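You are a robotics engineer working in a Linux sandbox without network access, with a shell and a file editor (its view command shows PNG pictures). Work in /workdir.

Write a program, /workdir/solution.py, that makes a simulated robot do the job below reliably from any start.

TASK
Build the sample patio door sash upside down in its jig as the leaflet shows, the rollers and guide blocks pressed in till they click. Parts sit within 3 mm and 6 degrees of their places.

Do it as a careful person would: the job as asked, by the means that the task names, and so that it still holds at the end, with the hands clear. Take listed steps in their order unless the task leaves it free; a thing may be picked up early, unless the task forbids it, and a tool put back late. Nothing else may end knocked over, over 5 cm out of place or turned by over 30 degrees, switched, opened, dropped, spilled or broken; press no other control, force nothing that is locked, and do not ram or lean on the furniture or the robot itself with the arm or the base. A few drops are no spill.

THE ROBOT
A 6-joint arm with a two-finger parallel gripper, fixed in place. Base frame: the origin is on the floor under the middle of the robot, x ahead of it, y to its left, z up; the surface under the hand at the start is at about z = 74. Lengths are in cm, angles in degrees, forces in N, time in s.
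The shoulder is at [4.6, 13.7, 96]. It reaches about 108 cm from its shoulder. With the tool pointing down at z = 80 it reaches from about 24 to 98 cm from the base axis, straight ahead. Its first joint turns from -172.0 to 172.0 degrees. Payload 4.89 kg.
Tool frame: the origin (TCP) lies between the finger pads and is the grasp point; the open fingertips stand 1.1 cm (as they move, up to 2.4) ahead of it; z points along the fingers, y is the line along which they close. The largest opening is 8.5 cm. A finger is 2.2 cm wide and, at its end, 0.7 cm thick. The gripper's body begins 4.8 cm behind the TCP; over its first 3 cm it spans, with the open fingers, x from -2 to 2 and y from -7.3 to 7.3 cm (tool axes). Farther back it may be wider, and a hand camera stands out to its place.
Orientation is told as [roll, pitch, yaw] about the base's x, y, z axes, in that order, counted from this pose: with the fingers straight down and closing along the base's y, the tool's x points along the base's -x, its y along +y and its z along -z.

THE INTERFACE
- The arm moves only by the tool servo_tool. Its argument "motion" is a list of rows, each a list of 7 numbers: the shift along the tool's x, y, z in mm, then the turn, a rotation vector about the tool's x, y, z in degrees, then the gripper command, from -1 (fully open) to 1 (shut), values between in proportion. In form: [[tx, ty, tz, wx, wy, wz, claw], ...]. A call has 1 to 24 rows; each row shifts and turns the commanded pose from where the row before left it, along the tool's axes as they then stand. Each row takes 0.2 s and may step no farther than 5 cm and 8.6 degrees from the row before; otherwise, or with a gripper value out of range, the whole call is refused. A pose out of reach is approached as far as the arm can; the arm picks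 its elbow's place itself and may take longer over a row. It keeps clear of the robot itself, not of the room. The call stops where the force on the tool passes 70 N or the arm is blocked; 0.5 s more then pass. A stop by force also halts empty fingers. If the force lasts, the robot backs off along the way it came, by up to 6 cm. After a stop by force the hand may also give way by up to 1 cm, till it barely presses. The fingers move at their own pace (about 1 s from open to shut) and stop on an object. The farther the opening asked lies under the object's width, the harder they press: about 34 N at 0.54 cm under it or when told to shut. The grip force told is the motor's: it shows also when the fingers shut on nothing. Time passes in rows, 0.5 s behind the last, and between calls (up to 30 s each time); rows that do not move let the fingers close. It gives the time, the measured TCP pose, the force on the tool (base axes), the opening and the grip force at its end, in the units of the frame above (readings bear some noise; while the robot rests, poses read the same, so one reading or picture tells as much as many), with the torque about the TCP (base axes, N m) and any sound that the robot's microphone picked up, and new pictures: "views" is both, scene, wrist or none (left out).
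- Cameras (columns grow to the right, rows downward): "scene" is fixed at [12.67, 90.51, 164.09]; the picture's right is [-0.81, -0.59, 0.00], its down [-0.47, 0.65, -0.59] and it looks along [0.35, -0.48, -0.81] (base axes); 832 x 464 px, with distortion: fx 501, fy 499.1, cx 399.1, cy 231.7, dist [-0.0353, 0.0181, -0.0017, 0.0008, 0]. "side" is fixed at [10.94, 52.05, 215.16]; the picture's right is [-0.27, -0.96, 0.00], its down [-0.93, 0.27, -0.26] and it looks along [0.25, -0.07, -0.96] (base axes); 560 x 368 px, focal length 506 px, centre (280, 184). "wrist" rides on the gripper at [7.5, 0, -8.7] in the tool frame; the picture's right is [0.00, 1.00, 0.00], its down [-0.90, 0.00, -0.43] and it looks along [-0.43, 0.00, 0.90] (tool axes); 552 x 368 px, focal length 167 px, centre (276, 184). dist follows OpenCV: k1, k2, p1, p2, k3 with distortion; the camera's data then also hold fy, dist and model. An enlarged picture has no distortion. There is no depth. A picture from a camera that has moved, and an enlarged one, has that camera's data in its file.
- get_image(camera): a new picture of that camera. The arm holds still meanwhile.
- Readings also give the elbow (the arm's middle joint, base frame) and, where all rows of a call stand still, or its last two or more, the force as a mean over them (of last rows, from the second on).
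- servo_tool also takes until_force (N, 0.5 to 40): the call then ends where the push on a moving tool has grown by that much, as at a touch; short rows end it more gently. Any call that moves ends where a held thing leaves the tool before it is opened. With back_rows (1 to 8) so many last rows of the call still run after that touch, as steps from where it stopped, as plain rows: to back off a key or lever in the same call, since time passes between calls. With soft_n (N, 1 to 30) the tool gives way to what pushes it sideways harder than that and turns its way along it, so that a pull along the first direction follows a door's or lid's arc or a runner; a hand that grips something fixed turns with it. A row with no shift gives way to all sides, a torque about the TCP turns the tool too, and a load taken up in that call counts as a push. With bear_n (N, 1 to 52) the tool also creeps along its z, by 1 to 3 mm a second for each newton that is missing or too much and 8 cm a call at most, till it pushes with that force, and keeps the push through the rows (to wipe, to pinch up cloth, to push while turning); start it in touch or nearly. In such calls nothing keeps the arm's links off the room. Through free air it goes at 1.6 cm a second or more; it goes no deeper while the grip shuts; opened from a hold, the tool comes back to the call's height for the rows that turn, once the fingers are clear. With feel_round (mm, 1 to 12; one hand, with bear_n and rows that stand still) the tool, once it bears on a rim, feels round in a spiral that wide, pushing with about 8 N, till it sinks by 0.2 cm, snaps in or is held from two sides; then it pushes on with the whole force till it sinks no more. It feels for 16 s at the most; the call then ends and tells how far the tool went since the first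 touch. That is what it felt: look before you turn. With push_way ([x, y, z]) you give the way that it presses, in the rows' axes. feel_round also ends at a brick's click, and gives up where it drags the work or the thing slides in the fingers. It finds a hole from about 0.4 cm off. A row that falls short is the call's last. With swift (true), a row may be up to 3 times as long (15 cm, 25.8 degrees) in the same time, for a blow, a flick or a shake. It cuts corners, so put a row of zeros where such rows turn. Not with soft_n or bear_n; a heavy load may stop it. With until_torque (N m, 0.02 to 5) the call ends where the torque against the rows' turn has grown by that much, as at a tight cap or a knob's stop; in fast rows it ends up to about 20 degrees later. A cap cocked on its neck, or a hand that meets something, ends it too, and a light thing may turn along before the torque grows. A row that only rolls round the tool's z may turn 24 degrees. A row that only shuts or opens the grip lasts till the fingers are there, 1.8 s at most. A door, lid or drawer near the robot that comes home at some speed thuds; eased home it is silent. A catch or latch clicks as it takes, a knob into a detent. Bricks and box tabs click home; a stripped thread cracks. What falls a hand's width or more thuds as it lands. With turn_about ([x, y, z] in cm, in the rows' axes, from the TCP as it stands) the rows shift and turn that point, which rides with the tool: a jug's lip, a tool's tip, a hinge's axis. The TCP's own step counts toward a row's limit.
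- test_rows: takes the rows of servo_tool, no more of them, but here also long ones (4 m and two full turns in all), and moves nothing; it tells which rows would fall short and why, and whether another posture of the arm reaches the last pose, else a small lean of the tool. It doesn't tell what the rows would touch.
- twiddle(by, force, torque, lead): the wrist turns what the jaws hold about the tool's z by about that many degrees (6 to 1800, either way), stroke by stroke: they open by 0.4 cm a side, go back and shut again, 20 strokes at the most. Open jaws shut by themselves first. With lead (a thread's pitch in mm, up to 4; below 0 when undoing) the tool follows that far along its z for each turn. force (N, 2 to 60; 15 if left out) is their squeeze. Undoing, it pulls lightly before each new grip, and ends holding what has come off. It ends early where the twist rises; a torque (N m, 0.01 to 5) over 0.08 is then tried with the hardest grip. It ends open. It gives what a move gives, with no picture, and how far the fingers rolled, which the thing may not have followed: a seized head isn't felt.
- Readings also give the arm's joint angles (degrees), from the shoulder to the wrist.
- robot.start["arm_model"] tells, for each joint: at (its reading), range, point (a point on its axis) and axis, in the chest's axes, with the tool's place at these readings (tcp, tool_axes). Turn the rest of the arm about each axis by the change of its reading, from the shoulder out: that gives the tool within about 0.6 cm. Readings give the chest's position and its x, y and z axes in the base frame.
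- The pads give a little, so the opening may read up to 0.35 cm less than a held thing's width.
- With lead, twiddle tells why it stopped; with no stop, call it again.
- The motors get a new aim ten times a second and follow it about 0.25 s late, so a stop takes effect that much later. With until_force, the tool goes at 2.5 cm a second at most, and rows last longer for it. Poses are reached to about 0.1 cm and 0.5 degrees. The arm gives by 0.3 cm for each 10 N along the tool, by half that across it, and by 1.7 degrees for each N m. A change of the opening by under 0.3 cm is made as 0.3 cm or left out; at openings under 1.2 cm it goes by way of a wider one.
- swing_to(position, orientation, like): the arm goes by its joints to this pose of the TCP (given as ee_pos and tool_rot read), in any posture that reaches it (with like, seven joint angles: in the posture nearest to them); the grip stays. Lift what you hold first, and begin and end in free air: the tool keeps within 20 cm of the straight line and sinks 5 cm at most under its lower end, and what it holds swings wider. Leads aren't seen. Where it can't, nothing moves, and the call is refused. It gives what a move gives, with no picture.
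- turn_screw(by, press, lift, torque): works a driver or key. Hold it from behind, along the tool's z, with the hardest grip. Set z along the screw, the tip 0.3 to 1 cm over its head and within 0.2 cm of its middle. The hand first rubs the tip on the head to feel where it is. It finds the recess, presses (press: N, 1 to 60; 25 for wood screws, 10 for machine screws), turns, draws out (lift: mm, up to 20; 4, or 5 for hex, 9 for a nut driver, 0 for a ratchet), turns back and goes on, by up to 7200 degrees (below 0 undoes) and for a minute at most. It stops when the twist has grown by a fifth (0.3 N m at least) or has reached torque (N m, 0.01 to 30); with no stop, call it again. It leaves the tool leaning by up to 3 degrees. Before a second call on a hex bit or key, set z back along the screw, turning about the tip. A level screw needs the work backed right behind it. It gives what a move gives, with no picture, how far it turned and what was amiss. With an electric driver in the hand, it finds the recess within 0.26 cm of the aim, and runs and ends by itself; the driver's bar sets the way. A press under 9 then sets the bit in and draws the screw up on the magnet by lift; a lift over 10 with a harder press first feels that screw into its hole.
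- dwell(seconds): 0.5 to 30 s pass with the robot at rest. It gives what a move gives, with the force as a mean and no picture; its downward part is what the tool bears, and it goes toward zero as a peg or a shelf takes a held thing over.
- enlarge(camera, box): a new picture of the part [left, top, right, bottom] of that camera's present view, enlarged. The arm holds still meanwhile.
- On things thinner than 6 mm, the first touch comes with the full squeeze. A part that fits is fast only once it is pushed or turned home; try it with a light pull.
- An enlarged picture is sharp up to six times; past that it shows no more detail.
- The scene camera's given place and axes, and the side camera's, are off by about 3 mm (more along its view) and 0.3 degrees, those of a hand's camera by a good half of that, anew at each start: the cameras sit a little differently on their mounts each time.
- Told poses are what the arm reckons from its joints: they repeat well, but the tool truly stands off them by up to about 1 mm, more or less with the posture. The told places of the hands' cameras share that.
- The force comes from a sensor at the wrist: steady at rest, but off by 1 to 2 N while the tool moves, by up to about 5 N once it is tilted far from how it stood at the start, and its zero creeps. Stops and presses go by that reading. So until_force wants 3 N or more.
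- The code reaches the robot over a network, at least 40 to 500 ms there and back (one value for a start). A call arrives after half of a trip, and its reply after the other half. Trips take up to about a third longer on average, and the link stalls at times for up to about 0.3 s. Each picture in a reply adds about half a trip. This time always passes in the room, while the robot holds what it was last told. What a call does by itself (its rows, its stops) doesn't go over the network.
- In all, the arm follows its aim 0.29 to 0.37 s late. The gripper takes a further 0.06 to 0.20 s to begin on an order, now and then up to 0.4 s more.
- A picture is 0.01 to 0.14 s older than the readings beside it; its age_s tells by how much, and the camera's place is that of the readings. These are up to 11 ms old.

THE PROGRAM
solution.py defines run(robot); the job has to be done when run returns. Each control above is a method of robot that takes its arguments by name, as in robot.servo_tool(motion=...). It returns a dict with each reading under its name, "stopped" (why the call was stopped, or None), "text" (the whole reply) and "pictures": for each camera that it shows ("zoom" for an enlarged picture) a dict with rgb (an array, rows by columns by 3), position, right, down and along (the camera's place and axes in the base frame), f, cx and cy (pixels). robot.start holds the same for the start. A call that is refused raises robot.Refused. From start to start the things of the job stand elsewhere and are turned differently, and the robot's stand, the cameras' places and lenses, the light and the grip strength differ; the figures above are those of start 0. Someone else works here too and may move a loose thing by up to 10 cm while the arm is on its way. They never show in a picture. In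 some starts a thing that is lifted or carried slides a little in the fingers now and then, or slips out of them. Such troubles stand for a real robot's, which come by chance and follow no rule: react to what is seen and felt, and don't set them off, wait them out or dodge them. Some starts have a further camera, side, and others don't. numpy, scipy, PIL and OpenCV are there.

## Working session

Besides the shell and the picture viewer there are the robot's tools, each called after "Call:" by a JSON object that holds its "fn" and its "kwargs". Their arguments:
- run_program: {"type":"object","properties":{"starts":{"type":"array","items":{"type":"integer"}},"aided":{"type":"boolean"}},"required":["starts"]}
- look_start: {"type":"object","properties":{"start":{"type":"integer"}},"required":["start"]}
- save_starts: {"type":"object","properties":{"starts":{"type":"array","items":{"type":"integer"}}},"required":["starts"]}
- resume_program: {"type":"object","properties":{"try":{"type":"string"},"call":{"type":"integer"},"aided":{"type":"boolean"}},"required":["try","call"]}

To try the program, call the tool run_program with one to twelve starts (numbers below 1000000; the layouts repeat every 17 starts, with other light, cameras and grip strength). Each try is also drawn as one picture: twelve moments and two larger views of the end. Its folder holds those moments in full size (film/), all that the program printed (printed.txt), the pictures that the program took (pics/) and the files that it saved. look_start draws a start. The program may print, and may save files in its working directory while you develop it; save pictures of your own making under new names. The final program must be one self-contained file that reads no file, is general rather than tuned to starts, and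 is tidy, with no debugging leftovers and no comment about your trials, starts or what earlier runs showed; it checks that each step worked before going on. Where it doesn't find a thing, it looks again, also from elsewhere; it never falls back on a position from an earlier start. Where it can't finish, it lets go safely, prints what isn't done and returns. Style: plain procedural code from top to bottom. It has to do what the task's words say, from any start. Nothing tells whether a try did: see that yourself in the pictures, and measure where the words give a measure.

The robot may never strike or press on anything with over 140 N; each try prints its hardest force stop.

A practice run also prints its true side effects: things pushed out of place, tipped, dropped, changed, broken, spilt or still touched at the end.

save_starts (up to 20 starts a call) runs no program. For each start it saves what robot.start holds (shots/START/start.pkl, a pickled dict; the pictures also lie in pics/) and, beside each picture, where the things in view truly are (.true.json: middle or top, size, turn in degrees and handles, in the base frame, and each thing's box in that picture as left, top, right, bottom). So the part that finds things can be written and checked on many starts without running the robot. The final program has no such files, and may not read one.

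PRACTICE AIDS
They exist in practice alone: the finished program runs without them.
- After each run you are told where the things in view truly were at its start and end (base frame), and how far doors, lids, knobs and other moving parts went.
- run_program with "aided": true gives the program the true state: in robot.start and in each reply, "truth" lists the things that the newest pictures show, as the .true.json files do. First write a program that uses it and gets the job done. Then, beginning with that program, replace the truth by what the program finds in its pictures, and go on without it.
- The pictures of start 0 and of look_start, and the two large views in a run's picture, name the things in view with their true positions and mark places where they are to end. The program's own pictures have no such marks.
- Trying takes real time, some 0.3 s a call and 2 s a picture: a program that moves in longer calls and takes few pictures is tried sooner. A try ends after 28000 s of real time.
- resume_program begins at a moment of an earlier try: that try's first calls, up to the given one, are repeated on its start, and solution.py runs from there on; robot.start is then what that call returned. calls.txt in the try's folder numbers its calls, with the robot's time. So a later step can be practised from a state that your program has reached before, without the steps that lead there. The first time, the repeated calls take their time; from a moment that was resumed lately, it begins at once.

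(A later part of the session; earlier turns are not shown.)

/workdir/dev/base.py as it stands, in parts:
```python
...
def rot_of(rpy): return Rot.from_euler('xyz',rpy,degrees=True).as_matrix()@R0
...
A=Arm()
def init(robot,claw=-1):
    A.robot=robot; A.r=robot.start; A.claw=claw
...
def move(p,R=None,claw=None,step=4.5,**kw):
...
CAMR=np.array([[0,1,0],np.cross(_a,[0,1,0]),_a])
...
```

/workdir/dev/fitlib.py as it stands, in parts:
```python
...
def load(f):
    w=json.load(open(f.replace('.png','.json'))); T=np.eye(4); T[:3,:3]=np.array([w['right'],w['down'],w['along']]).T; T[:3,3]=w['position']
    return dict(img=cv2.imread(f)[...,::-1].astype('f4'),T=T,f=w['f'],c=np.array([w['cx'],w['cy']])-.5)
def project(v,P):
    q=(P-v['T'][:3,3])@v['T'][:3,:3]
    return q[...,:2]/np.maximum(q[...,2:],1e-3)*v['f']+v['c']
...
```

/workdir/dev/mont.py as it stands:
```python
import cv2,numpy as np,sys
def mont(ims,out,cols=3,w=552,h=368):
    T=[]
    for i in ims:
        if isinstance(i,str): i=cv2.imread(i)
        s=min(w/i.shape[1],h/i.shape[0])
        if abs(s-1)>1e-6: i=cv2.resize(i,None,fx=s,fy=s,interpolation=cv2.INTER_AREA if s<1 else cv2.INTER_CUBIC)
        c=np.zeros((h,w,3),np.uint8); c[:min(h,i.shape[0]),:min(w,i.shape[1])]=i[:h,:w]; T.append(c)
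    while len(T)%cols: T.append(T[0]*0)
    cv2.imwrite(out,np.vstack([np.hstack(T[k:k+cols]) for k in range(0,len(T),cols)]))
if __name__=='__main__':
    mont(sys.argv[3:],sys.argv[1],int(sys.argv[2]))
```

```bash
cd /workdir; cat $(ls -d runs/* | tail -1)/printed.txt
```

```text
[58.558 42.553 94.991] [ 0.04  -0.082 89.97 ] [58.48, 42.56, 95.01] [0.0, 0.0, 90.0]
[0 0 0 0 0 0] -> [ 0.084 -0.074 -0.028] [ 0.008 -0.015  0.045] ee-cam [-0.753 -0.144  0.267] [-0.032  0.097 -0.025]
[0 0 0 0 0 0] -> [-0.011  0.    -0.003] [-0.    -0.005 -0.   ] ee-cam [-0.753 -0.155  0.264] [-0.032  0.102 -0.025]
[0.3 0.  0.  0.  0.  0. ] -> [0. 0. 0.] [0. 0. 0.] ee-cam [-0.753 -0.155  0.264] [-0.032  0.102 -0.025]
[0.3 0.  0.  0.  0.  0. ] -> [ 0.869 -0.593 -0.022] [-0.004 -0.018  0.004] ee-cam [-0.745 -0.085  0.144] [-0.036  0.02  -0.021]
[-0.3  0.   0.   0.   0.   0. ] -> [0.011 0.003 0.003] [ 0.001  0.005 -0.005] ee-cam [-0.742 -0.074  0.147] [-0.035  0.115 -0.027]
[0.  0.3 0.  0.  0.  0. ] -> [-0.011  0.    -0.003] [-0.    -0.005 -0.   ] ee-cam [-0.742 -0.085  0.144] [-0.035  0.12  -0.027]
[ 0.  -0.3  0.   0.   0.   0. ] -> [ 0.011 -0.     0.003] [0.    0.005 0.   ] ee-cam [-0.742 -0.074  0.147] [-0.035  0.115 -0.027]
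[1 1 0 0 0 0] -> [ 0.582  0.919 -0.018] [ 0.004 -0.013 -0.018] ee-cam [-0.622 -0.293 -0.071] [-0.031  0.028 -0.044]
[-1 -1  0  0  0  0] -> [-0.462 -0.955  0.035] [0.022 0.026 0.009] ee-cam [-0.778  0.145  0.164] [-0.009  0.102 -0.035]
[0.  0.  0.  0.2 0.  0. ] -> [-0.011  0.    -0.003] [ 0.003 -0.005 -0.   ] ee-cam [-0.778  0.034  0.161] [-0.006  0.108 -0.035]
[0.  0.  0.  0.  0.2 0. ] -> [0. 0. 0.] [0. 0. 0.] ee-cam [-0.778  0.034  0.161] [-0.006  0.108 -0.035]
[0.  0.  0.  0.  0.  0.2] -> [0. 0. 0.] [0. 0. 0.] ee-cam [-0.778  0.034  0.161] [-0.006  0.108 -0.035]
[ 0.   0.   0.  -0.2 -0.2 -0.2] -> [0. 0. 0.] [0. 0. 0.] ee-cam [-0.778  0.034  0.161] [-0.006  0.108 -0.035]
[ 0  0 20  0  0  0] -> [-0.252 -0.277 19.804] [-0.023  0.005  0.01 ] ee-cam [-0.653 -0.355 -0.036] [-0.029  0.102 -0.025]
[ 0  0 20  0  0  0] -> [-0.196 -0.109 19.48 ] [-0.003 -0.018 -0.   ] ee-cam [-0.853 -0.285  0.144] [-0.032  0.12  -0.025]
[0 0 5 0 0 0] -> [0.241 0.226 4.92 ] [ 0.013  0.018 -0.034] ee-cam [-0.624 -0.155 -0.336] [-0.018  0.102 -0.059]
[  0   0 -20   0   0   0] -> [  0.146   0.185 -19.417] [-0.017 -0.013  0.035] ee-cam [-0.545  0.026 -0.253] [-0.036  0.015 -0.024]
[ 0  0 20  0  0  0] -> [-0.241 -0.111 19.728] [0.    0.014 0.   ] ee-cam [-0.545 -0.255 -0.125] [-0.036  0.101 -0.024]
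[0 0 0 0 0 0] -> [-0.    -0.008 -0.111] [ 0.007 -0.001 -0.001] ee-cam [-0.553 -0.255 -0.136] [-0.029  0.102 -0.025]
[  0   0 -20   0   0   0] -> [  0.035   0.141 -19.72 ] [-0.002 -0.018 -0.022] ee-cam [-0.622 -0.085 -0.256] [-0.031  0.12  -0.047]
[ 0  0 20  0  0  0] -> [ 0.152 -0.035 19.603] [0.007 0.005 0.011] ee-cam [-0.847  0.026 -0.453] [-0.024  0.115 -0.036]
touch -1 t 50.5 [52.11, 7.07, 75.1] [-0.1, 0.0, 0.3] F [-0.2, 0.4, 1.7] T [-0.02, -0.02, 0.03] w 8.52 0.5 stopped in row 17: the force on the tool changed by as much as was asked; the commanded pose now lies on the row's line, as far along as the tool got {}
[52.186  7.082 75.098]
touch -0.5 t 58.6 [51.99, 7.03, 75.8] [-0.1, 0.0, 0.3] F [-0.5, 0.1, 2.0] T [0.01, -0.06, 0.0] w 6.43 0.3 stopped in row 14: the force on the tool changed by as much as was asked; the commanded pose now lies on the row's line, as far along as the tool got {}
[52.079  7.056 75.791]
touch 0 t 66.1 [52.0, 7.0, 76.24] [-0.1, 0.0, 0.3] F [-0.2, 0.1, 1.5] T [0.02, 0.0, 0.0] w 4.24 0.1 stopped in row 11: the force on the tool changed by as much as was asked; the commanded pose now lies on the row's line, as far along as the tool got {}
[52.059  7.015 76.24 ]
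touch 0.5 t 73.5 [52.03, 6.97, 76.42] [-0.1, 0.0, 0.3] F [-0.2, -0.3, 1.0] T [0.06, 0.0, 0.01] w 2.11 0.1 stopped in row 11: the force on the tool changed by as much as was asked; the commanded pose now lies on the row's line, as far along as the tool got {}
[52.097  6.988 76.419]
touch 0.75 t 80.5 [52.07, 7.03, 76.45] [-0.1, 0.0, 0.3] F [-0.5, 0.0, 1.1] T [0.02, -0.06, 0.01] w 1.03 0.0 stopped in row 10: the force on the tool changed by as much as was asked; the commanded pose now lies on the row's line, as far along as the tool got {}
[52.128  7.019 76.441]
touch 1 t 87.9 [52.09, 7.04, 76.41] [0.0, 0.0, 0.3] F [-0.4, -0.3, 1.1] T [0.04, -0.03, 0.02] w 0.0 24.7 stopped in row 10: the force on the tool changed by as much as was asked; the commanded pose now lies on the row's line, as far along as the tool got {}
[52.14   7.029 76.402]
time: 89.5
ee_pos: [51.92, 6.97, 79.99]
tool_rot: [0.0, 0.0, 0.3]
ft_force: [0.0, 0.2, -0.1]
torque: [-0.03, 0.03, -0.01]
gripper_width: 0.0
gripper_force: 25.0
joint angles: [-8.1, 17.1, 0.0, 128.8, 145.9, 90.0, -8.4]
elbow: [18.4, -1.11, 136.6]
joints allow a turn about the tool's z of: [180.0, -160.0]
chest position: [-0.01, 0.01, 96.0]
chest axes: [[1.0, 0.0, 0.0], [0.0, 1.0, 0.0], [0.0, 0.0, 1.0]]
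```

```bash
cd /workdir; cat dev/base.py > solution.py; cat >> solution.py <<'EOF'
def cam():
    p=A.robot.enlarge(camera='wrist',box=[230,150,322,211])['pictures']['zoom']
    C=np.array([p['right'],p['down'],p['along']]).T; R=C@CAMR
    return p['position']-R@np.array([7.5,0,-8.75]),R
def run(robot):
    np.set_printoptions(precision=2,suppress=True,linewidth=160)
    init(robot)
    move([58.6,42.5,95],rot_of([0,0,90]))
    p0,R0_=cam(); out=open('o.txt','w')
    def rel(tag,*rows,**kw):
        A.r=robot.servo_tool(motion=[list(map(float,r))+[A.claw] for r in rows],**kw)
        p,R=cam(); print(tag,R0_.T@(p-p0)*10,Rot.from_matrix(R0_.T@R).as_rotvec(degrees=True),file=out)
    Z=np.zeros(6)
    for s in (1.5,3,10):
        for ax in range(3):
            for sg in (1,-1):
                d=np.zeros(6); d[ax]=s*sg
                rel(f'{s} ax{ax} {sg}',-d,-d,Z,d,d,Z,Z)
    for ax in range(3,6):
        for sg in (1,-1):
            d=np.zeros(6); d[ax]=2*sg
            rel(f'rot ax{ax} {sg}',-d,Z,Z,d,Z,Z)
    d=np.array([0,0,3.,0,0,0])
    for k in range(8):
        e=np.array([0.2,0.1,0,0,0,0.1]); rel(f'creep {k+1}',e-2*d,Z,d,d,Z,Z)
    for k in range(4):
        rel(f'down {k+1}',d,d,d,Z,Z,until_force=5)
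    out.close()
EOF
```

```text
(no output)
```

Call:
{"fn": "run_program", "kwargs": {"starts": [0], "aided": true}}

```text
start 0: the program ran to its end; ended at 102 s after 74 calls; force stops 0; side effects: none; picture: runs/007_start0/film.png
truly, at the start (base frame, cm): head rail middle [46.0, 69.7, 75.6], turned -92.0 degrees; corner peg middle [51.1, 71.7, 76.5], turned 2.0 degrees; corner peg middle [50.3, 53.8, 76.5], turned 32.0 degrees; corner peg middle [41.0, 56.9, 76.5], turned -129.0 degrees; corner peg middle [64.7, 80.7, 76.5], turned 114.0 degrees; sash stile middle [62.5, 19.0, 80.0], turned -43.0 degrees; sash stile middle [67.4, 34.1, 80.0], turned 73.0 degrees; acrylic pane middle [57.2, 67.4, 81.5], turned -90.0 degrees; roller rail middle [43.3, 39.2, 76.2], turned -97.0 degrees; dust seal middle [43.3, 3.6, 75.2], turned -63.0 degrees; sash roller middle [48.5, 21.9, 74.7], turned -135.0 degrees; guide block middle [64.1, 24.6, 75.1], turned 112.0 degrees; sash roller middle [78.2, 35.8, 74.7], turned -90.0 degrees; guide block middle [49.2, 15.1, 75.1], turned 136.0 degrees; oil bottle middle [67.0, -4.3, 78.9], turned -90.0 degrees; track brush middle [63.7, -10.3, 78.3], turned -90.0 degrees
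truly, at the end (base frame, cm): head rail middle [46.0, 69.7, 75.6], turned -92.0 degrees; corner peg middle [51.1, 71.7, 76.5], turned 2.0 degrees; corner peg middle [50.3, 53.8, 76.5], turned 32.0 degrees; corner peg middle [41.0, 56.9, 76.5], turned -129.0 degrees; corner peg middle [64.7, 80.7, 76.5], turned 114.0 degrees; sash stile middle [62.5, 19.0, 80.0], turned -43.0 degrees; sash stile middle [67.4, 34.1, 80.0], turned 73.0 degrees; acrylic pane middle [57.2, 67.4, 81.5], turned -90.0 degrees; roller rail middle [43.3, 39.2, 76.2], turned -97.0 degrees; dust seal middle [43.3, 3.6, 75.2], turned -63.0 degrees; sash roller middle [48.5, 21.9, 74.7], turned -135.0 degrees; guide block middle [64.1, 24.6, 75.1], turned 112.0 degrees; sash roller middle [78.2, 35.8, 74.7], turned -90.0 degrees; guide block middle [49.2, 15.1, 75.1], turned 136.0 degrees; leaflet middle [76.4, 61.9, 88.7], turned -90.0 degrees; pane holder middle [57.4, 67.4, 75.5], turned -90.0 degrees
```

```bash
cd /workdir; cat $(ls -d runs/* | tail -1)/o.txt
```

```text
1.5 ax0 1 [ 0.17 -0.04 -0.03] [-0.    0.05  0.03]
1.5 ax0 -1 [ 0.27  0.17 -0.04] [-0.01  0.05  0.03]
1.5 ax1 1 [-0.23 -0.34 -0.24] [-0.    0.04  0.03]
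1.5 ax1 -1 [-0.33  0.07 -0.03] [-0.01  0.05  0.03]
1.5 ax2 1 [ 0.17 -0.23 -0.13] [-0.01  0.05  0.03]
1.5 ax2 -1 [ 0.17 -0.24 -0.33] [-0.    0.05  0.03]
3 ax0 1 [ 0.07 -0.54 -0.43] [-0.    0.04  0.03]
3 ax0 -1 [ 0.57 -0.34 -0.34] [-0.    0.04  0.03]
3 ax1 1 [ 0.07 -0.14 -0.45] [-0.    0.04  0.03]
3 ax1 -1 [ 0.27 -0.14 -0.24] [-0.    0.05  0.03]
3 ax2 1 [ 0.17 -0.34 -0.13] [-0.    0.05  0.03]
3 ax2 -1 [ 0.07 -0.34 -0.13] [-0.    0.04  0.03]
10 ax0 1 [-0.02  0.16 -0.03] [-0.    0.05  0.03]
10 ax0 -1 [ 0.06  0.17 -0.25] [-0.01  0.04  0.03]
10 ax1 1 [-0.04  0.18 -0.13] [-0.01  0.05  0.02]
10 ax1 -1 [ 0.17 -0.14 -0.33] [-0.01  0.05  0.03]
10 ax2 1 [ 0.24  0.01 -0.65] [-0.    0.03 -0.01]
10 ax2 -1 [ 0.05 -0.19 -0.25] [-0.    0.03 -0.01]
rot ax3 1 [-0.16 -0.27 -0.47] [-0.07  0.03 -0.02]
rot ax3 -1 [ 0.01 -0.74 -0.4 ] [-0.11  0.07 -0.  ]
rot ax4 1 [-0.12 -0.5  -0.23] [-0.05  0.12 -0.02]
rot ax4 -1 [ 0.02 -0.51 -0.37] [-0.05  0.02 -0.01]
rot ax5 1 [ 0.02 -0.47 -0.37] [-0.06  0.02  0.04]
rot ax5 -1 [-0.08 -0.46 -0.37] [-0.06  0.02  0.04]
creep 1 [ 0.41  0.27 -0.47] [-0.07  0.02  0.04]
creep 2 [ 0.31  0.06 -0.67] [-0.08  0.02  0.04]
creep 3 [ 1.3   0.22 -0.79] [-0.08  0.    0.53]
creep 4 [ 1.2   0.22 -0.39] [-0.08  0.    0.53]
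creep 5 [ 1.81  0.6  -0.61] [-0.06  0.    0.54]
creep 6 [ 1.61  0.51 -0.19] [-0.07  0.01  0.54]
creep 7 [ 1.61  0.41 -0.39] [-0.07  0.01  0.54]
creep 8 [ 1.74  1.07 -0.27] [-0.08  0.02  1.03]
down 1 [1.65 1.06 8.83] [-0.07  0.02  1.03]
down 2 [ 1.77  1.07 17.41] [-0.07  0.01  1.03]
down 3 [ 1.56  1.1  26.59] [-0.08 -0.01  1.03]
down 4 [ 2.03  0.56 35.51] [-0.06  0.01  1.04]
```

```bash
cd /workdir; cat > /tmp/t.py <<'EOF'
import sys,re; sys.path.insert(0,'dev')
from fitlib import *
np.set_printoptions(precision=2,suppress=True,linewidth=160)
F=[load(f) for f in sorted(glob.glob('runs/007_start0/pics/*zoom.png'))]
g=lambda v:cv2.GaussianBlur(v['img'].mean(2),(0,0),1.5)
v0=F[0]; d=v0['T'][:3,2]; P=v0['T'][:3,3]+d*(75.5-v0['T'][2,3])/d[2]; sc=np.linalg.norm(P-v0['T'][:3,3])/v0['f']*10
print(sc)
cv2.imwrite('pics/a.png',v0['img'][...,::-1])
for v in F[1:25]:
    W=np.eye(2,3,dtype='f4'); _,W=cv2.findTransformECC(g(v0),g(v),W,cv2.MOTION_EUCLIDEAN)
    c=project(v0,P); m=(W@np.r_[c,1]-c)*sc; t=(project(v,P)-c)*sc
    print('seen',m,'told',t,'diff',m-t)
EOF
python3 /tmp/t.py
```

```text
0.3118095595727023
seen [0.03 0.32] told [0.07 0.3 ] diff [-0.04  0.03]
seen [-0.18  0.46] told [-0.16  0.39] diff [-0.02  0.07]
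seen [ 0.29 -0.06] told [ 0.34 -0.16] diff [-0.05  0.1 ]
seen [-0.11 -0.01] told [-0.07 -0.15] diff [-0.03  0.14]
seen [0.22 0.31] told [0.24 0.26] diff [-0.02  0.05]
seen [0.2  0.18] told [0.23 0.17] diff [-0.03  0.01]
seen [0.49 0.02] told [0.57 0.02] diff [-0.08 -0.01]
seen [0.26 0.53] told [0.34 0.52] diff [-0.08  0.01]
seen [0.1  0.08] told [0.14 0.02] diff [-0.04  0.06]
seen [0.05 0.35] told [0.13 0.3 ] diff [-0.08  0.05]
seen [0.26 0.3 ] told [0.33 0.26] diff [-0.07  0.05]
seen [0.28 0.23] told [0.33 0.15] diff [-0.04  0.08]
seen [-0.15  0.23] told [-0.17  0.15] diff [0.03 0.09]
seen [-0.18  0.19] told [-0.17  0.11] diff [-0.    0.08]
seen [-0.19  0.18] told [-0.19  0.07] diff [-0.01  0.1 ]
seen [0.06 0.26] told [0.14 0.17] diff [-0.08  0.09]
seen [-0.02  0.12] told [-0.07  0.06] diff [0.05 0.06]
seen [0.22 0.19] told [0.13 0.05] diff [0.08 0.13]
seen [ 0.05 -0.12] told [-0.02 -0.26] diff [0.07 0.14]
seen [0.01 0.15] told [0.39 0.09] diff [-0.38  0.06]
seen [-0.04  0.33] told [0.31 0.23] diff [-0.35  0.1 ]
seen [ 0.03 -0.05] told [ 0.33 -0.09] diff [-0.3   0.03]
seen [ 0.02 -0.09] told [ 0.31 -0.09] diff [-0.29 -0.01]
seen [-0.02 -0.1 ] told [ 0.27 -0.18] diff [-0.29  0.08][ WARN:0@0.537] global loadsave.cpp:1063 imwrite_ Unsupported depth image for selected encoder is fallbacked to CV_8U.
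```

```bash
cd /workdir
cat > dev/base2.py <<'EOF'
import numpy as np, cv2, pickle
from scipy.spatial.transform import Rotation as Rot
np.set_printoptions(precision=2,suppress=True,linewidth=160)
inv=np.linalg.inv
R0=np.diag([-1.,1,-1])
def frame(pos=(0,0,0),rv=(0,0,0)):
    T=np.eye(4); T[:3,:3]=Rot.from_rotvec(rv,degrees=True).as_matrix(); T[:3,3]=pos; return T
def tool(p,rpy):
    T=np.eye(4); T[:3,:3]=Rot.from_euler('xyz',rpy,degrees=True).as_matrix()@R0; T[:3,3]=p; return T
def rpy_of(T): return Rot.from_matrix(T[:3,:3]@R0).as_euler('xyz',degrees=True)
_a=np.array([-0.4305,0,0.9026]); _a/=np.linalg.norm(_a)
M0=np.eye(4); M0[:3,:3]=np.array([[0,1,0],np.cross(_a,[0,1,0]),_a]).T; M0[:3,3]=[7.5,0,-8.75]
S={}
def meas(): return tool(S['r']['ee_pos'],S['r']['tool_rot'])
def init(robot,claw=-1):
    S.update(robot=robot,r=robot.start,claw=claw,out=open('o.txt','w',buffering=1)); S['aim']=meas()
def log(*a): print(*a,file=S['out'])
def say(tag=''):
    r=S['r']; ex=[l for l in r['text'].split('\n') if l.split(':')[0] not in ('time','ee_pos','tool_rot','ft_force','torque','gripper_width','gripper_force','joint angles','elbow','chest position','chest axes','mean force',"joints allow a turn about the tool's z of") and not l.startswith('stopped in row')]
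    log(tag,'t',r['time'],r['ee_pos'],r['tool_rot'],'F',r['ft_force'],'T',r['torque'],'w',r['gripper_width'],r['gripper_force'],(r['stopped'] or '')[:30],*ex)
def rows_to(A,B,step,turn=8.):
    rv=Rot.from_matrix(A[:3,:3].T@B[:3,:3]).as_rotvec(degrees=True); d=B[:3,3]-A[:3,3]
    n=int(max(1,np.ceil(np.linalg.norm(d)/step),np.ceil(np.linalg.norm(rv)/turn)))
    rows=[];R=A[:3,:3]
    for i in range(n):
        rows.append([float(v) for v in (*(R.T@d/n*10),*(rv/n),S['claw'])]); R=R@Rot.from_rotvec(rv/n,degrees=True).as_matrix()
    return rows
def go(*Ts,step=4.5,still=0,**kw):
    rows=[];A=S['aim']
    for T in Ts: rows+=rows_to(A,T,step); A=T
    rows+=[[0]*6+[S['claw']]]*still
    for i in range(0,len(rows),24):
        S['r']=S['robot'].servo_tool(motion=rows[i:i+24],**kw)
        if S['r']['stopped'] or 'bear_n' in kw or 'soft_n' in kw:
            m=meas(); A=A.copy(); d=Ts[-1][:3,3]-S['aim'][:3,3]
            if 'until_force' in kw and np.linalg.norm(d)>0:
                d/=np.linalg.norm(d); A[:3,3]+=d*(d@(m[:3,3]-A[:3,3]))
            else: A=m
            S['aim']=A; return S['r']
    S['aim']=A.copy(); return S['r']
def up(dz,T=None): return frame([0,0,dz])@(S['aim'] if T is None else T)
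def settle(T): go(T@frame([0,0,-.3],[0,0,1.5]),T,still=1)
def grip(w):
    S['claw']=float(np.clip(1-w/4.26,-1,1)); S['r']=S['robot'].servo_tool(motion=[[0]*6+[S['claw']]])
def zoom(box=(230,170,322,231),cam='wrist'):
    p=S['robot'].enlarge(camera=cam,box=list(box))['pictures']['zoom']
    C=np.eye(4); C[:3,:3]=np.array([p['right'],p['down'],p['along']]).T; C[:3,3]=p['position']
    return C@inv(M0)
def szoom(P,k=6,cam='scene'):
    p=S['robot'].start['pictures'][cam] if cam in S['robot'].start['pictures'] else S['robot'].get_image(camera=cam)['pictures'][cam]
    q=np.array(P)-p['position']; h,w=p['rgb'].shape[:2]
    u=p['cx']+p['f']*(q@p['right'])/(q@p['along']); v=p['cy']+p['f']*(q@p['down'])/(q@p['along'])
    S['robot'].enlarge(camera=cam,box=[int(u-w/2/k),int(v-h/2/k),int(u+w/2/k),int(v+h/2/k)])
def tip(w): return np.sqrt(5.715**2-(w/2-.55)**2)-3.27
def travel(T,z=104):
    A=S['aim'].copy(); A[2,3]=max(z,A[2,3]); B=T.copy(); B[2,3]=max(z,T[2,3]); go(A,B,T)
def pick(x,y,yaw,ztip,w,z=104):
    grip(w+2); T=tool([x,y,ztip+tip(w)],[0,0,yaw]); travel(up(3,T),z); settle(up(2.5,T)); go(T,step=1); grip(0); say('gripped'); go(up(4),step=1)
JX,JY=58.57,42.5
EOF
cat dev/base2.py > solution.py; cat >> solution.py <<'EOF'
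def run(robot):
    init(robot)
    settle(up(1)); S['aim']=meas()
    pick(46.0,69.72,87.8,75,2.6,97)
    zoom((138,60,414,244))
    T=tool([JX,JY,75.8+tip(2.6)],[0,0,90]); travel(up(3,T),97); settle(up(2.2,T)); zoom((138,60,414,244))
    go(up(-.5,T),step=.25,until_force=6); say('rail down')
    grip(4.6); go(up(5)); zoom((138,60,414,244))
    pick(50.3,53.8,32,77,1.6,92)
    zoom((207,150,345,242)); szoom([50.3,53.8,81])
    T=tool([JX,JY+9.9,78+3+tip(1.6)],[0,0,0]); travel(up(3,T),92); settle(up(.4,T)); zoom((207,150,345,242))
    for ax in (0,1):
        for d in (-2.5,-2,-1.5,-1,-.5,0,.5,1,1.5,2,2.5):
            e=np.zeros(3); e[ax]=d/10; U=frame(e)@T
            go(up(.8,U),up(.3,U)); go(up(-.7,U),step=.15,until_force=5); say(f'ax{ax} {d}')
            go(up(.8,U))
    zoom((207,150,345,242))
EOF
```

```text
(no output)
```

Call:
{"fn": "run_program", "kwargs": {"starts": [0], "aided": true}}

```text
start 0: the program ran to its end; ended at 148 s after 93 calls; force stops 0; side effects: ss key1 is still touched; picture: runs/008_start0/film.png
truly, at the start (base frame, cm): head rail middle [46.0, 69.7, 75.6], turned -92.0 degrees; corner peg middle [51.1, 71.7, 76.5], turned 2.0 degrees; corner peg middle [50.3, 53.8, 76.5], turned 32.0 degrees; corner peg middle [41.0, 56.9, 76.5], turned -129.0 degrees; corner peg middle [64.7, 80.7, 76.5], turned 114.0 degrees; sash stile middle [62.5, 19.0, 80.0], turned -43.0 degrees; sash stile middle [67.4, 34.1, 80.0], turned 73.0 degrees; acrylic pane middle [57.2, 67.4, 81.5], turned -90.0 degrees; roller rail middle [43.3, 39.2, 76.2], turned -97.0 degrees; dust seal middle [43.3, 3.6, 75.2], turned -63.0 degrees; sash roller middle [48.5, 21.9, 74.7], turned -135.0 degrees; guide block middle [64.1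, 24.6, 75.1], turned 112.0 degrees; sash roller middle [78.2, 35.8, 74.7], turned -90.0 degrees; guide block middle [49.2, 15.1, 75.1], turned 136.0 degrees; oil bottle middle [67.0, -4.3, 78.9], turned -90.0 degrees; track brush middle [63.7, -10.3, 78.3], turned -90.0 degrees
truly, at the end (base frame, cm): head rail middle [58.5, 42.5, 76.4], turned -90.0 degrees; corner peg middle [51.1, 71.7, 76.5], turned 2.0 degrees; corner peg middle [58.6, 52.6, 81.0], turned 0.0 degrees; corner peg middle [41.0, 56.9, 76.5], turned -129.0 degrees; corner peg middle [64.7, 80.7, 76.5], turned 114.0 degrees; sash stile middle [62.5, 19.0, 80.0], turned -43.0 degrees; sash stile middle [67.4, 34.1, 80.0], turned 73.0 degrees; acrylic pane middle [57.2, 67.4, 81.5], turned -90.0 degrees; roller rail middle [43.3, 39.2, 76.2], turned -97.0 degrees; dust seal middle [43.3, 3.6, 75.2], turned -63.0 degrees; sash roller middle [48.5, 21.9, 74.7], turned -135.0 degrees; guide block middle [64.1, 24.6, 75.1], turned 112.0 degrees; sash roller middle [78.2, 35.8, 74.7], turned -90.0 degrees; guide block middle [49.2, 15.1, 75.1], turned 136.0 degrees; pane holder middle [57.4, 67.4, 75.5], turned -90.0 degrees; leaflet middle [76.4, 61.9, 88.7], turned -90.0 degrees
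```

```bash
cd /workdir; d=$(ls -d runs/* | tail -1); cat $d/o.txt; python3 dev/mont.py pics/a.png 3 $d/pics/*zoom.png
```

```text
gripped t 12.6 [46.06, 69.74, 77.46] [0.1, 0.1, 87.7] F [-0.6, -0.7, 3.2] T [0.15, -0.04, -0.04] w 2.59 34.0 
rail down t 23.4 [58.54, 42.5, 78.89] [0.3, 0.1, 90.1] F [-0.7, 0.2, 0.8] T [-0.06, -0.08, 0.09] w 2.59 33.1 stopped in row 9: the force on
gripped t 36.9 [50.32, 53.77, 79.42] [0.2, 0.0, 32.0] F [-0.1, -0.2, 0.5] T [0.03, -0.01, 0.01] w 1.6 33.8 
ax0 -2.5 t 48.0 [58.39, 52.37, 82.74] [0.1, 0.4, -0.2] F [0.0, -0.2, 0.5] T [0.02, -0.02, 0.03] w 1.6 34.0 
ax0 -2 t 52.9 [58.4, 52.37, 82.76] [0.1, 0.4, -0.2] F [-0.1, -0.2, 0.3] T [0.04, -0.01, 0.02] w 1.6 34.1 
ax0 -1.5 t 57.9 [58.48, 52.34, 82.75] [0.1, 0.4, -0.2] F [0.2, -0.3, 0.2] T [0.05, 0.03, 0.01] w 1.6 33.4 
ax0 -1 t 62.9 [58.46, 52.37, 82.78] [0.1, 0.4, -0.2] F [-0.3, -0.4, 0.2] T [0.06, -0.02, 0.01] w 1.6 33.7 
ax0 -0.5 t 67.8 [58.55, 52.36, 82.79] [0.1, 0.4, -0.2] F [-0.6, -0.2, 0.6] T [0.04, -0.07, 0.01] w 1.6 34.1 
ax0 0 t 72.7 [58.57, 52.37, 82.83] [0.1, 0.5, -0.2] F [-1.5, -0.2, 0.7] T [0.06, -0.01, 0.01] w 1.6 34.0 
ax0 0.5 t 77.7 [58.61, 52.38, 82.84] [0.2, 0.6, -0.1] F [-2.0, 0.2, 0.3] T [0.09, 0.06, 0.01] w 1.6 33.5 
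ax0 1 t 82.7 [58.7, 52.39, 82.9] [0.1, 0.6, -0.2] F [-2.4, -0.2, 0.9] T [-0.04, 0.06, 0.02] w 1.6 33.9 
ax0 1.5 t 87.2 [58.74, 52.35, 83.6] [0.1, 0.3, -0.2] F [0.1, 0.0, 1.2] T [0.03, -0.03, 0.01] w 1.6 34.4 stopped in row 6: the force on
ax0 2 t 91.6 [58.84, 52.37, 83.59] [0.1, 0.4, -0.2] F [-0.3, 0.0, 1.4] T [0.0, -0.05, -0.01] w 1.6 33.2 stopped in row 5: the force on
ax0 2.5 t 95.9 [58.84, 52.36, 83.58] [0.1, 0.4, -0.2] F [-0.1, -0.1, 1.3] T [0.02, -0.06, 0.01] w 1.6 33.9 stopped in row 5: the force on
ax1 -2.5 t 100.2 [58.6, 52.13, 83.59] [0.1, 0.4, -0.2] F [-0.1, 0.1, 0.5] T [0.0, -0.02, 0.02] w 1.6 33.6 stopped in row 5: the force on
ax1 -2 t 104.5 [58.6, 52.11, 83.59] [0.1, 0.4, -0.2] F [0.2, -0.2, 0.9] T [0.02, 0.02, 0.0] w 1.6 33.7 stopped in row 5: the force on
ax1 -1.5 t 109.3 [58.57, 52.31, 83.28] [0.3, 0.5, -0.1] F [-0.4, 0.6, -0.4] T [0.05, 0.12, 0.01] w 1.6 33.9 stopped in row 7: the force on
ax1 -1 t 114.0 [58.56, 52.32, 83.29] [0.0, 0.3, -0.1] F [-0.6, 1.0, -0.3] T [0.06, 0.06, 0.0] w 1.6 33.5 stopped in row 7: the force on
ax1 -0.5 t 119.0 [58.56, 52.31, 82.88] [0.1, 0.4, -0.1] F [-1.9, 1.7, 2.0] T [0.16, 0.05, 0.02] w 1.6 34.1 
ax1 0 t 124.0 [58.6, 52.4, 82.89] [-0.1, 0.4, -0.1] F [-2.1, -1.0, 1.1] T [0.06, 0.12, 0.02] w 1.6 33.7 
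ax1 0.5 t 128.9 [58.58, 52.44, 82.88] [-0.1, 0.3, -0.1] F [-1.4, -0.6, 0.9] T [0.05, 0.04, 0.04] w 1.6 34.3 
ax1 1 t 133.5 [58.54, 52.45, 83.53] [-0.1, 0.3, -0.1] F [-0.7, -0.4, 0.6] T [-0.02, 0.01, 0.01] w 1.6 33.4 stopped in row 6: the force on
ax1 1.5 t 137.8 [58.58, 52.48, 83.56] [-0.1, 0.3, -0.1] F [-0.4, -0.7, 0.6] T [0.02, 0.03, 0.03] w 1.6 34.2 stopped in row 5: the force on
ax1 2 t 142.1 [58.59, 52.5, 83.55] [-0.2, 0.3, -0.1] F [-1.0, -0.8, 0.6] T [-0.01, -0.05, 0.0] w 1.6 34.1 stopped in row 5: the force on
ax1 2.5 t 146.5 [58.59, 52.58, 83.58] [-0.2, 0.3, -0.1] F [-0.4, -1.0, 0.9] T [0.03, 0.02, 0.01] w 1.6 34.3 stopped in row 5: the force on
```

View /workdir/pics/a.png

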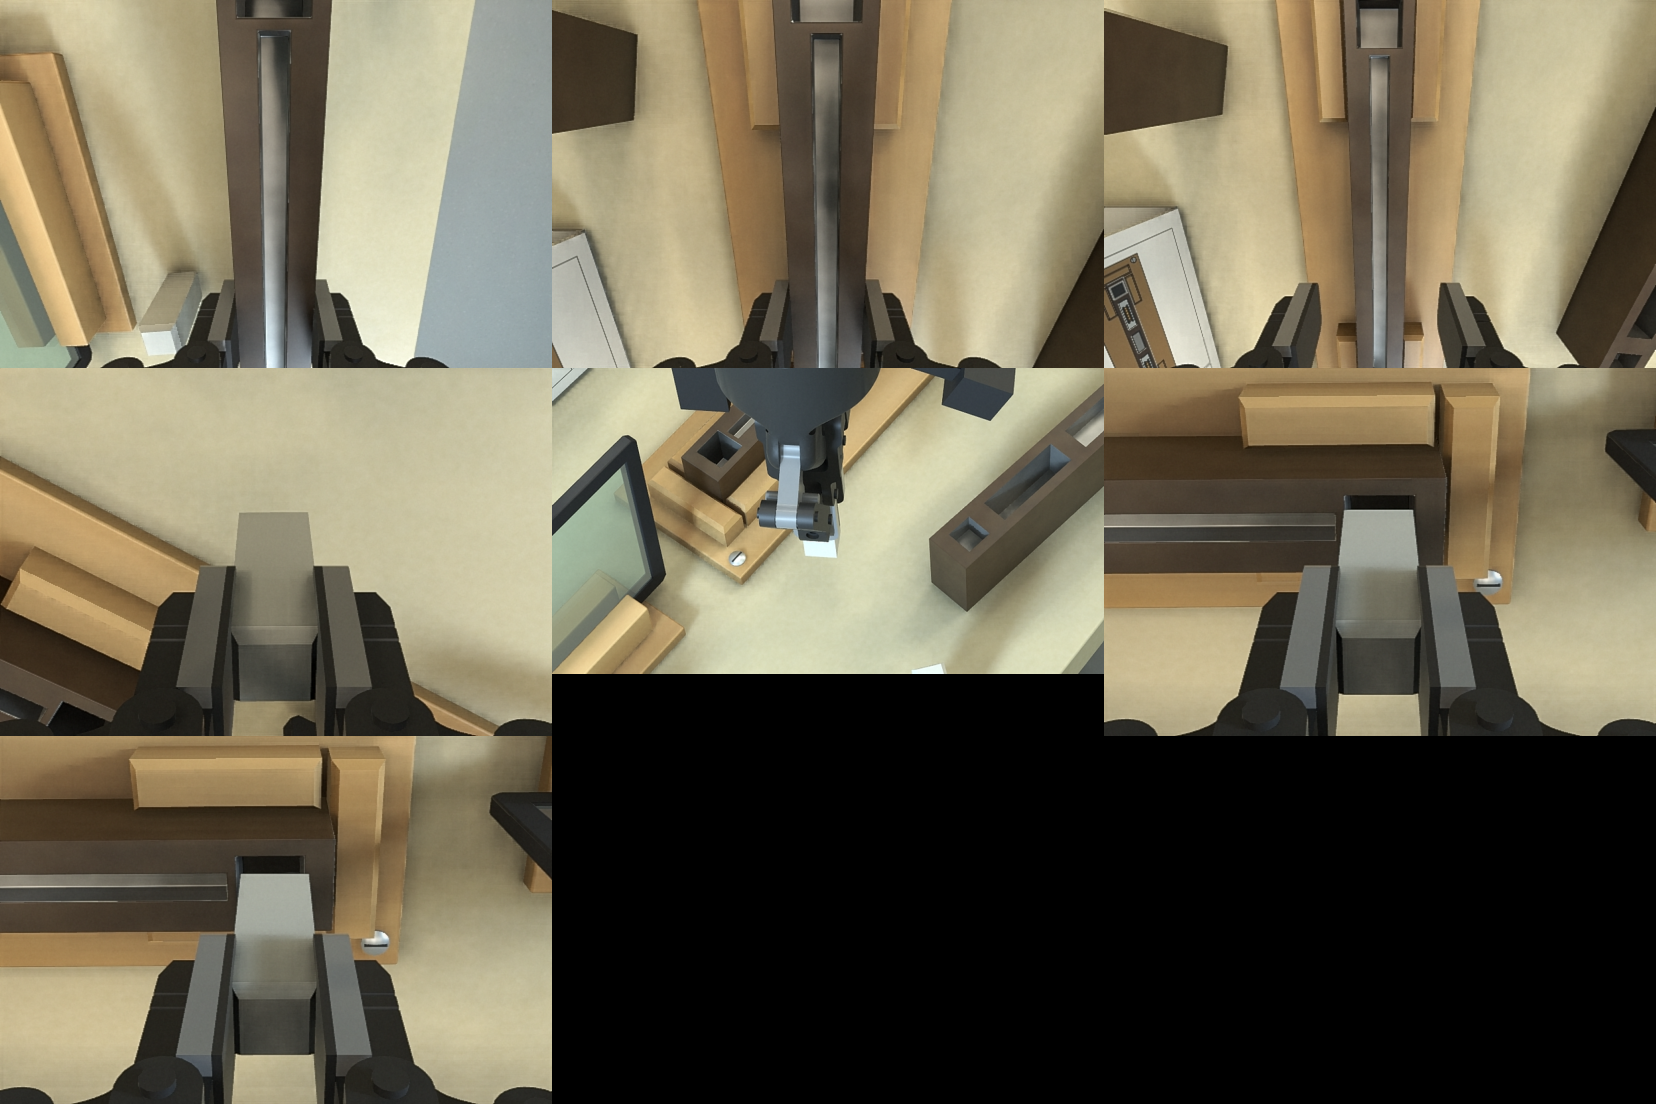

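```bash
cd /workdir; cat dev/base2.py > solution.py; cat >> solution.py <<'EOF'
def put(T,lead,z,w,tag,force=12,over=.5):
    travel(up(lead+1.5,T),z); settle(up(lead,T)); zoom((184,140,368,263))
    go(up(-over,T),step=.25,until_force=force); say(tag+' miss %.2f'%(S['r']['ee_pos'][2]-T[2,3]))
    grip(w+1.6); go(up(4))
def scan(T,tag,depth,rng=(-2.5,-2,-1.5,-1,-.5,0,.5,1,1.5,2,2.5)):
    for ax in (0,1):
        o=[]
        for d in rng:
            e=np.zeros(3); e[ax]=d/10; U=frame(e)@T
            go(up(.9,U),up(.4,U)); go(up(-depth,U),step=.15,until_force=5); o.append('%.1f:%.2f'%(d,T[2,3]-S['r']['ee_pos'][2]))
            go(up(.9,U))
        log(tag,'ax',ax,*o)
def run(robot):
    init(robot); JX,JY=58.53,42.5
    settle(up(1)); S['aim']=meas()
    pick(46.0,69.72,87.8,75,2.6,97)
    put(tool([JX,JY,75.8+tip(2.6)],[0,0,90]),2.2,97,2.6,'head')
    pick(50.3,53.8,32,77,1.6,93)
    put(tool([JX,JY+9.9,75.5+3+tip(1.6)],[0,0,0]),3,93,1.6,'peg')
    pick(41.0,56.9,-39,77,1.6,93)
    put(tool([JX,JY-9.9,75.5+3+tip(1.6)],[0,0,0]),3,96,1.6,'peg')
    pick(62.5,19,-43,83,2.6,96); szoom([62.5,19,80])
    put(tool([JX,JY+9.9,78+9+tip(2.6)],[0,0,-90]),3,104,2.6,'stile')
    pick(67.4,34.1,73,83,2.6,96)
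    put(tool([JX,JY-9.9,78+9+tip(2.6)],[0,0,90]),3,104,2.6,'stile')
    pick(57.0,67.4,90,85.7,.6,98); szoom([57,67,84],3); zoom((138,20,414,204))
    T=tool([JX,JY,90+10.9+tip(.6)],[0,0,90]); travel(up(1,T),106); settle(up(.5,T)); zoom((138,20,414,204)); szoom([JX,JY+9,90])
    scan(T,'pane',.8)
    go(up(.9,T),up(.4,T)); go(up(-13,T),step=.6,until_force=10); say('pane'); grip(2.4); go(up(4)); zoom((138,20,414,204))
    pick(51.1,71.7,2,77,1.6,100)
    put(tool([JX,JY+9.9,87.5+3+tip(1.6)],[0,0,0]),3,100,1.6,'peg')
    robot.get_image(camera='scene')
EOF
```

```text
(no output)
```

Call:
{"fn": "run_program", "kwargs": {"starts": [0], "aided": true}}

```text
start 0: the program ran to its end; ended at 286 s after 158 calls; force stops 0; side effects: none; picture: runs/009_start0/film.png
truly, at the start (base frame, cm): head rail middle [46.0, 69.7, 75.6], turned -92.0 degrees; corner peg middle [51.1, 71.7, 76.5], turned 2.0 degrees; corner peg middle [50.3, 53.8, 76.5], turned 32.0 degrees; corner peg middle [41.0, 56.9, 76.5], turned -129.0 degrees; corner peg middle [64.7, 80.7, 76.5], turned 114.0 degrees; sash stile middle [62.5, 19.0, 80.0], turned -43.0 degrees; sash stile middle [67.4, 34.1, 80.0], turned 73.0 degrees; acrylic pane middle [57.2, 67.4, 81.5], turned -90.0 degrees; roller rail middle [43.3, 39.2, 76.2], turned -97.0 degrees; dust seal middle [43.3, 3.6, 75.2], turned -63.0 degrees; sash roller middle [48.5, 21.9, 74.7], turned -135.0 degrees; guide block middle [64.1, 24.6, 75.1], turned 112.0 degrees; sash roller middle [78.2, 35.8, 74.7], turned -90.0 degrees; guide block middle [49.2, 15.1, 75.1], turned 136.0 degrees; oil bottle middle [67.0, -4.3, 78.9], turned -90.0 degrees; track brush middle [63.7, -10.3, 78.3], turned -90.0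 degrees
truly, at the end (base frame, cm): head rail middle [58.5, 36.1, 77.5], turned -90.0 degrees; corner peg middle [65.3, 51.3, 74.8], turned 0.0 degrees; corner peg middle [58.0, 50.3, 75.6], turned -90.0 degrees; corner peg middle [58.6, 33.7, 80.1], turned 90.0 degrees; corner peg middle [64.7, 80.7, 76.5], turned 114.0 degrees; sash stile middle [58.6, 61.5, 78.6], turned -28.0 degrees; sash stile middle [58.6, 42.9, 80.1], turned -90.0 degrees; acrylic pane middle [58.6, 41.5, 88.5], turned -90.0 degrees; roller rail middle [43.3, 39.2, 76.2], turned -97.0 degrees; dust seal middle [43.3, 3.6, 75.2], turned -63.0 degrees; sash roller middle [48.5, 21.9, 74.7], turned -135.0 degrees; guide block middle [64.1, 24.6, 75.1], turned 112.0 degrees; sash roller middle [78.2, 35.8, 74.7], turned -90.0 degrees; guide block middle [49.2, 15.1, 75.1], turned 136.0 degrees; leaflet middle [76.4, 61.9, 88.7], turned -90.0 degrees; pane holder middle [57.1, 67.4, 75.5], turned -90.0 degrees
```

```bash
cd /workdir; d=$(ls -d runs/* | tail -1); cat $d/o.txt; python3 dev/mont.py pics/a.png 3 $d/pics/*zoom.png; tail -1 $d/calls.txt
```

```text
gripped t 12.5 [46.1, 69.73, 77.38] [0.3, -0.1, 87.7] F [0.2, 0.3, 0.6] T [0.06, 0.02, 0.02] w 2.59 34.1 
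head miss 0.43 t 23.3 [58.55, 42.51, 78.63] [0.0, 0.4, 89.8] F [0.0, 0.1, 1.9] T [-0.04, -0.04, 0.04] w 2.59 33.1 stopped in row 11: the force o
gripped t 36.0 [50.33, 53.79, 79.45] [0.0, 0.2, 31.9] F [-0.3, -0.1, 0.6] T [0.04, -0.01, 0.03] w 1.6 33.7 
peg miss -0.50 t 46.4 [58.58, 52.43, 80.44] [0.1, 0.3, -0.1] F [-0.2, 0.0, 0.5] T [0.0, -0.02, 0.01] w 1.6 33.8 
gripped t 58.3 [41.04, 56.93, 79.53] [-0.3, 0.2, -39.4] F [-0.2, -0.1, 1.0] T [0.03, -0.03, 0.01] w 1.6 34.1 
peg miss 3.86 t 67.5 [58.62, 32.68, 84.8] [0.0, -0.4, -0.3] F [-0.8, -0.1, 0.5] T [0.02, -0.1, 0.0] w 1.6 33.9 stopped in row 4: the force on
gripped t 80.2 [62.49, 18.96, 85.52] [-0.2, 0.1, -43.1] F [-0.6, -0.3, 0.3] T [0.06, -0.08, 0.02] w 2.59 33.7 
stile miss -0.39 t 92.2 [58.58, 52.39, 89.01] [-0.2, 0.0, -90.4] F [-0.5, 0.0, -0.3] T [0.01, -0.08, 0.0] w 2.59 33.4 
gripped t 106.9 [67.36, 34.08, 85.47] [0.3, 0.1, 72.7] F [-0.1, -0.3, 0.8] T [0.08, 0.0, 0.01] w 2.59 33.7 
stile miss 3.20 t 115.5 [58.55, 32.58, 92.6] [0.0, 0.0, 89.7] F [-0.1, 0.3, 2.4] T [0.07, -0.05, 0.02] w 2.59 33.9 stopped in row 4: the force on
gripped t 127.7 [57.13, 67.38, 88.11] [-0.1, -0.1, 89.9] F [0.2, -0.2, 0.5] T [0.04, -0.03, 0.02] w 0.6 33.2 
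pane ax 0 -2.5:0.84 -2.0:0.76 -1.5:0.73 -1.0:0.74 -0.5:0.72 0.0:0.70 0.5:0.63 1.0:0.65 1.5:0.58 2.0:0.59 2.5:0.56
pane ax 1 -2.5:0.47 -2.0:0.49 -1.5:0.41 -1.0:0.38 -0.5:0.39 0.0:0.34 0.5:0.30 1.0:0.29 1.5:0.20 2.0:0.28 2.5:0.20
pane t 260.4 [58.64, 42.54, 95.41] [0.0, -0.1, 89.7] F [0.1, -0.1, -1.1] T [-0.01, 0.05, -0.02] w 0.6 33.4 stopped in row 18: the force o
gripped t 274.2 [51.27, 71.73, 79.58] [-0.1, 0.2, 1.6] F [-0.2, 0.0, 1.1] T [0.0, -0.01, 0.0] w 1.6 33.5 
peg miss 3.79 t 282.8 [58.72, 52.47, 96.73] [0.1, -0.3, -0.2] F [-0.4, 0.3, 2.9] T [-0.09, -0.02, 0.01] w 1.6 33.6 stopped in row 5: the force on
158 285.9 s get_image
```

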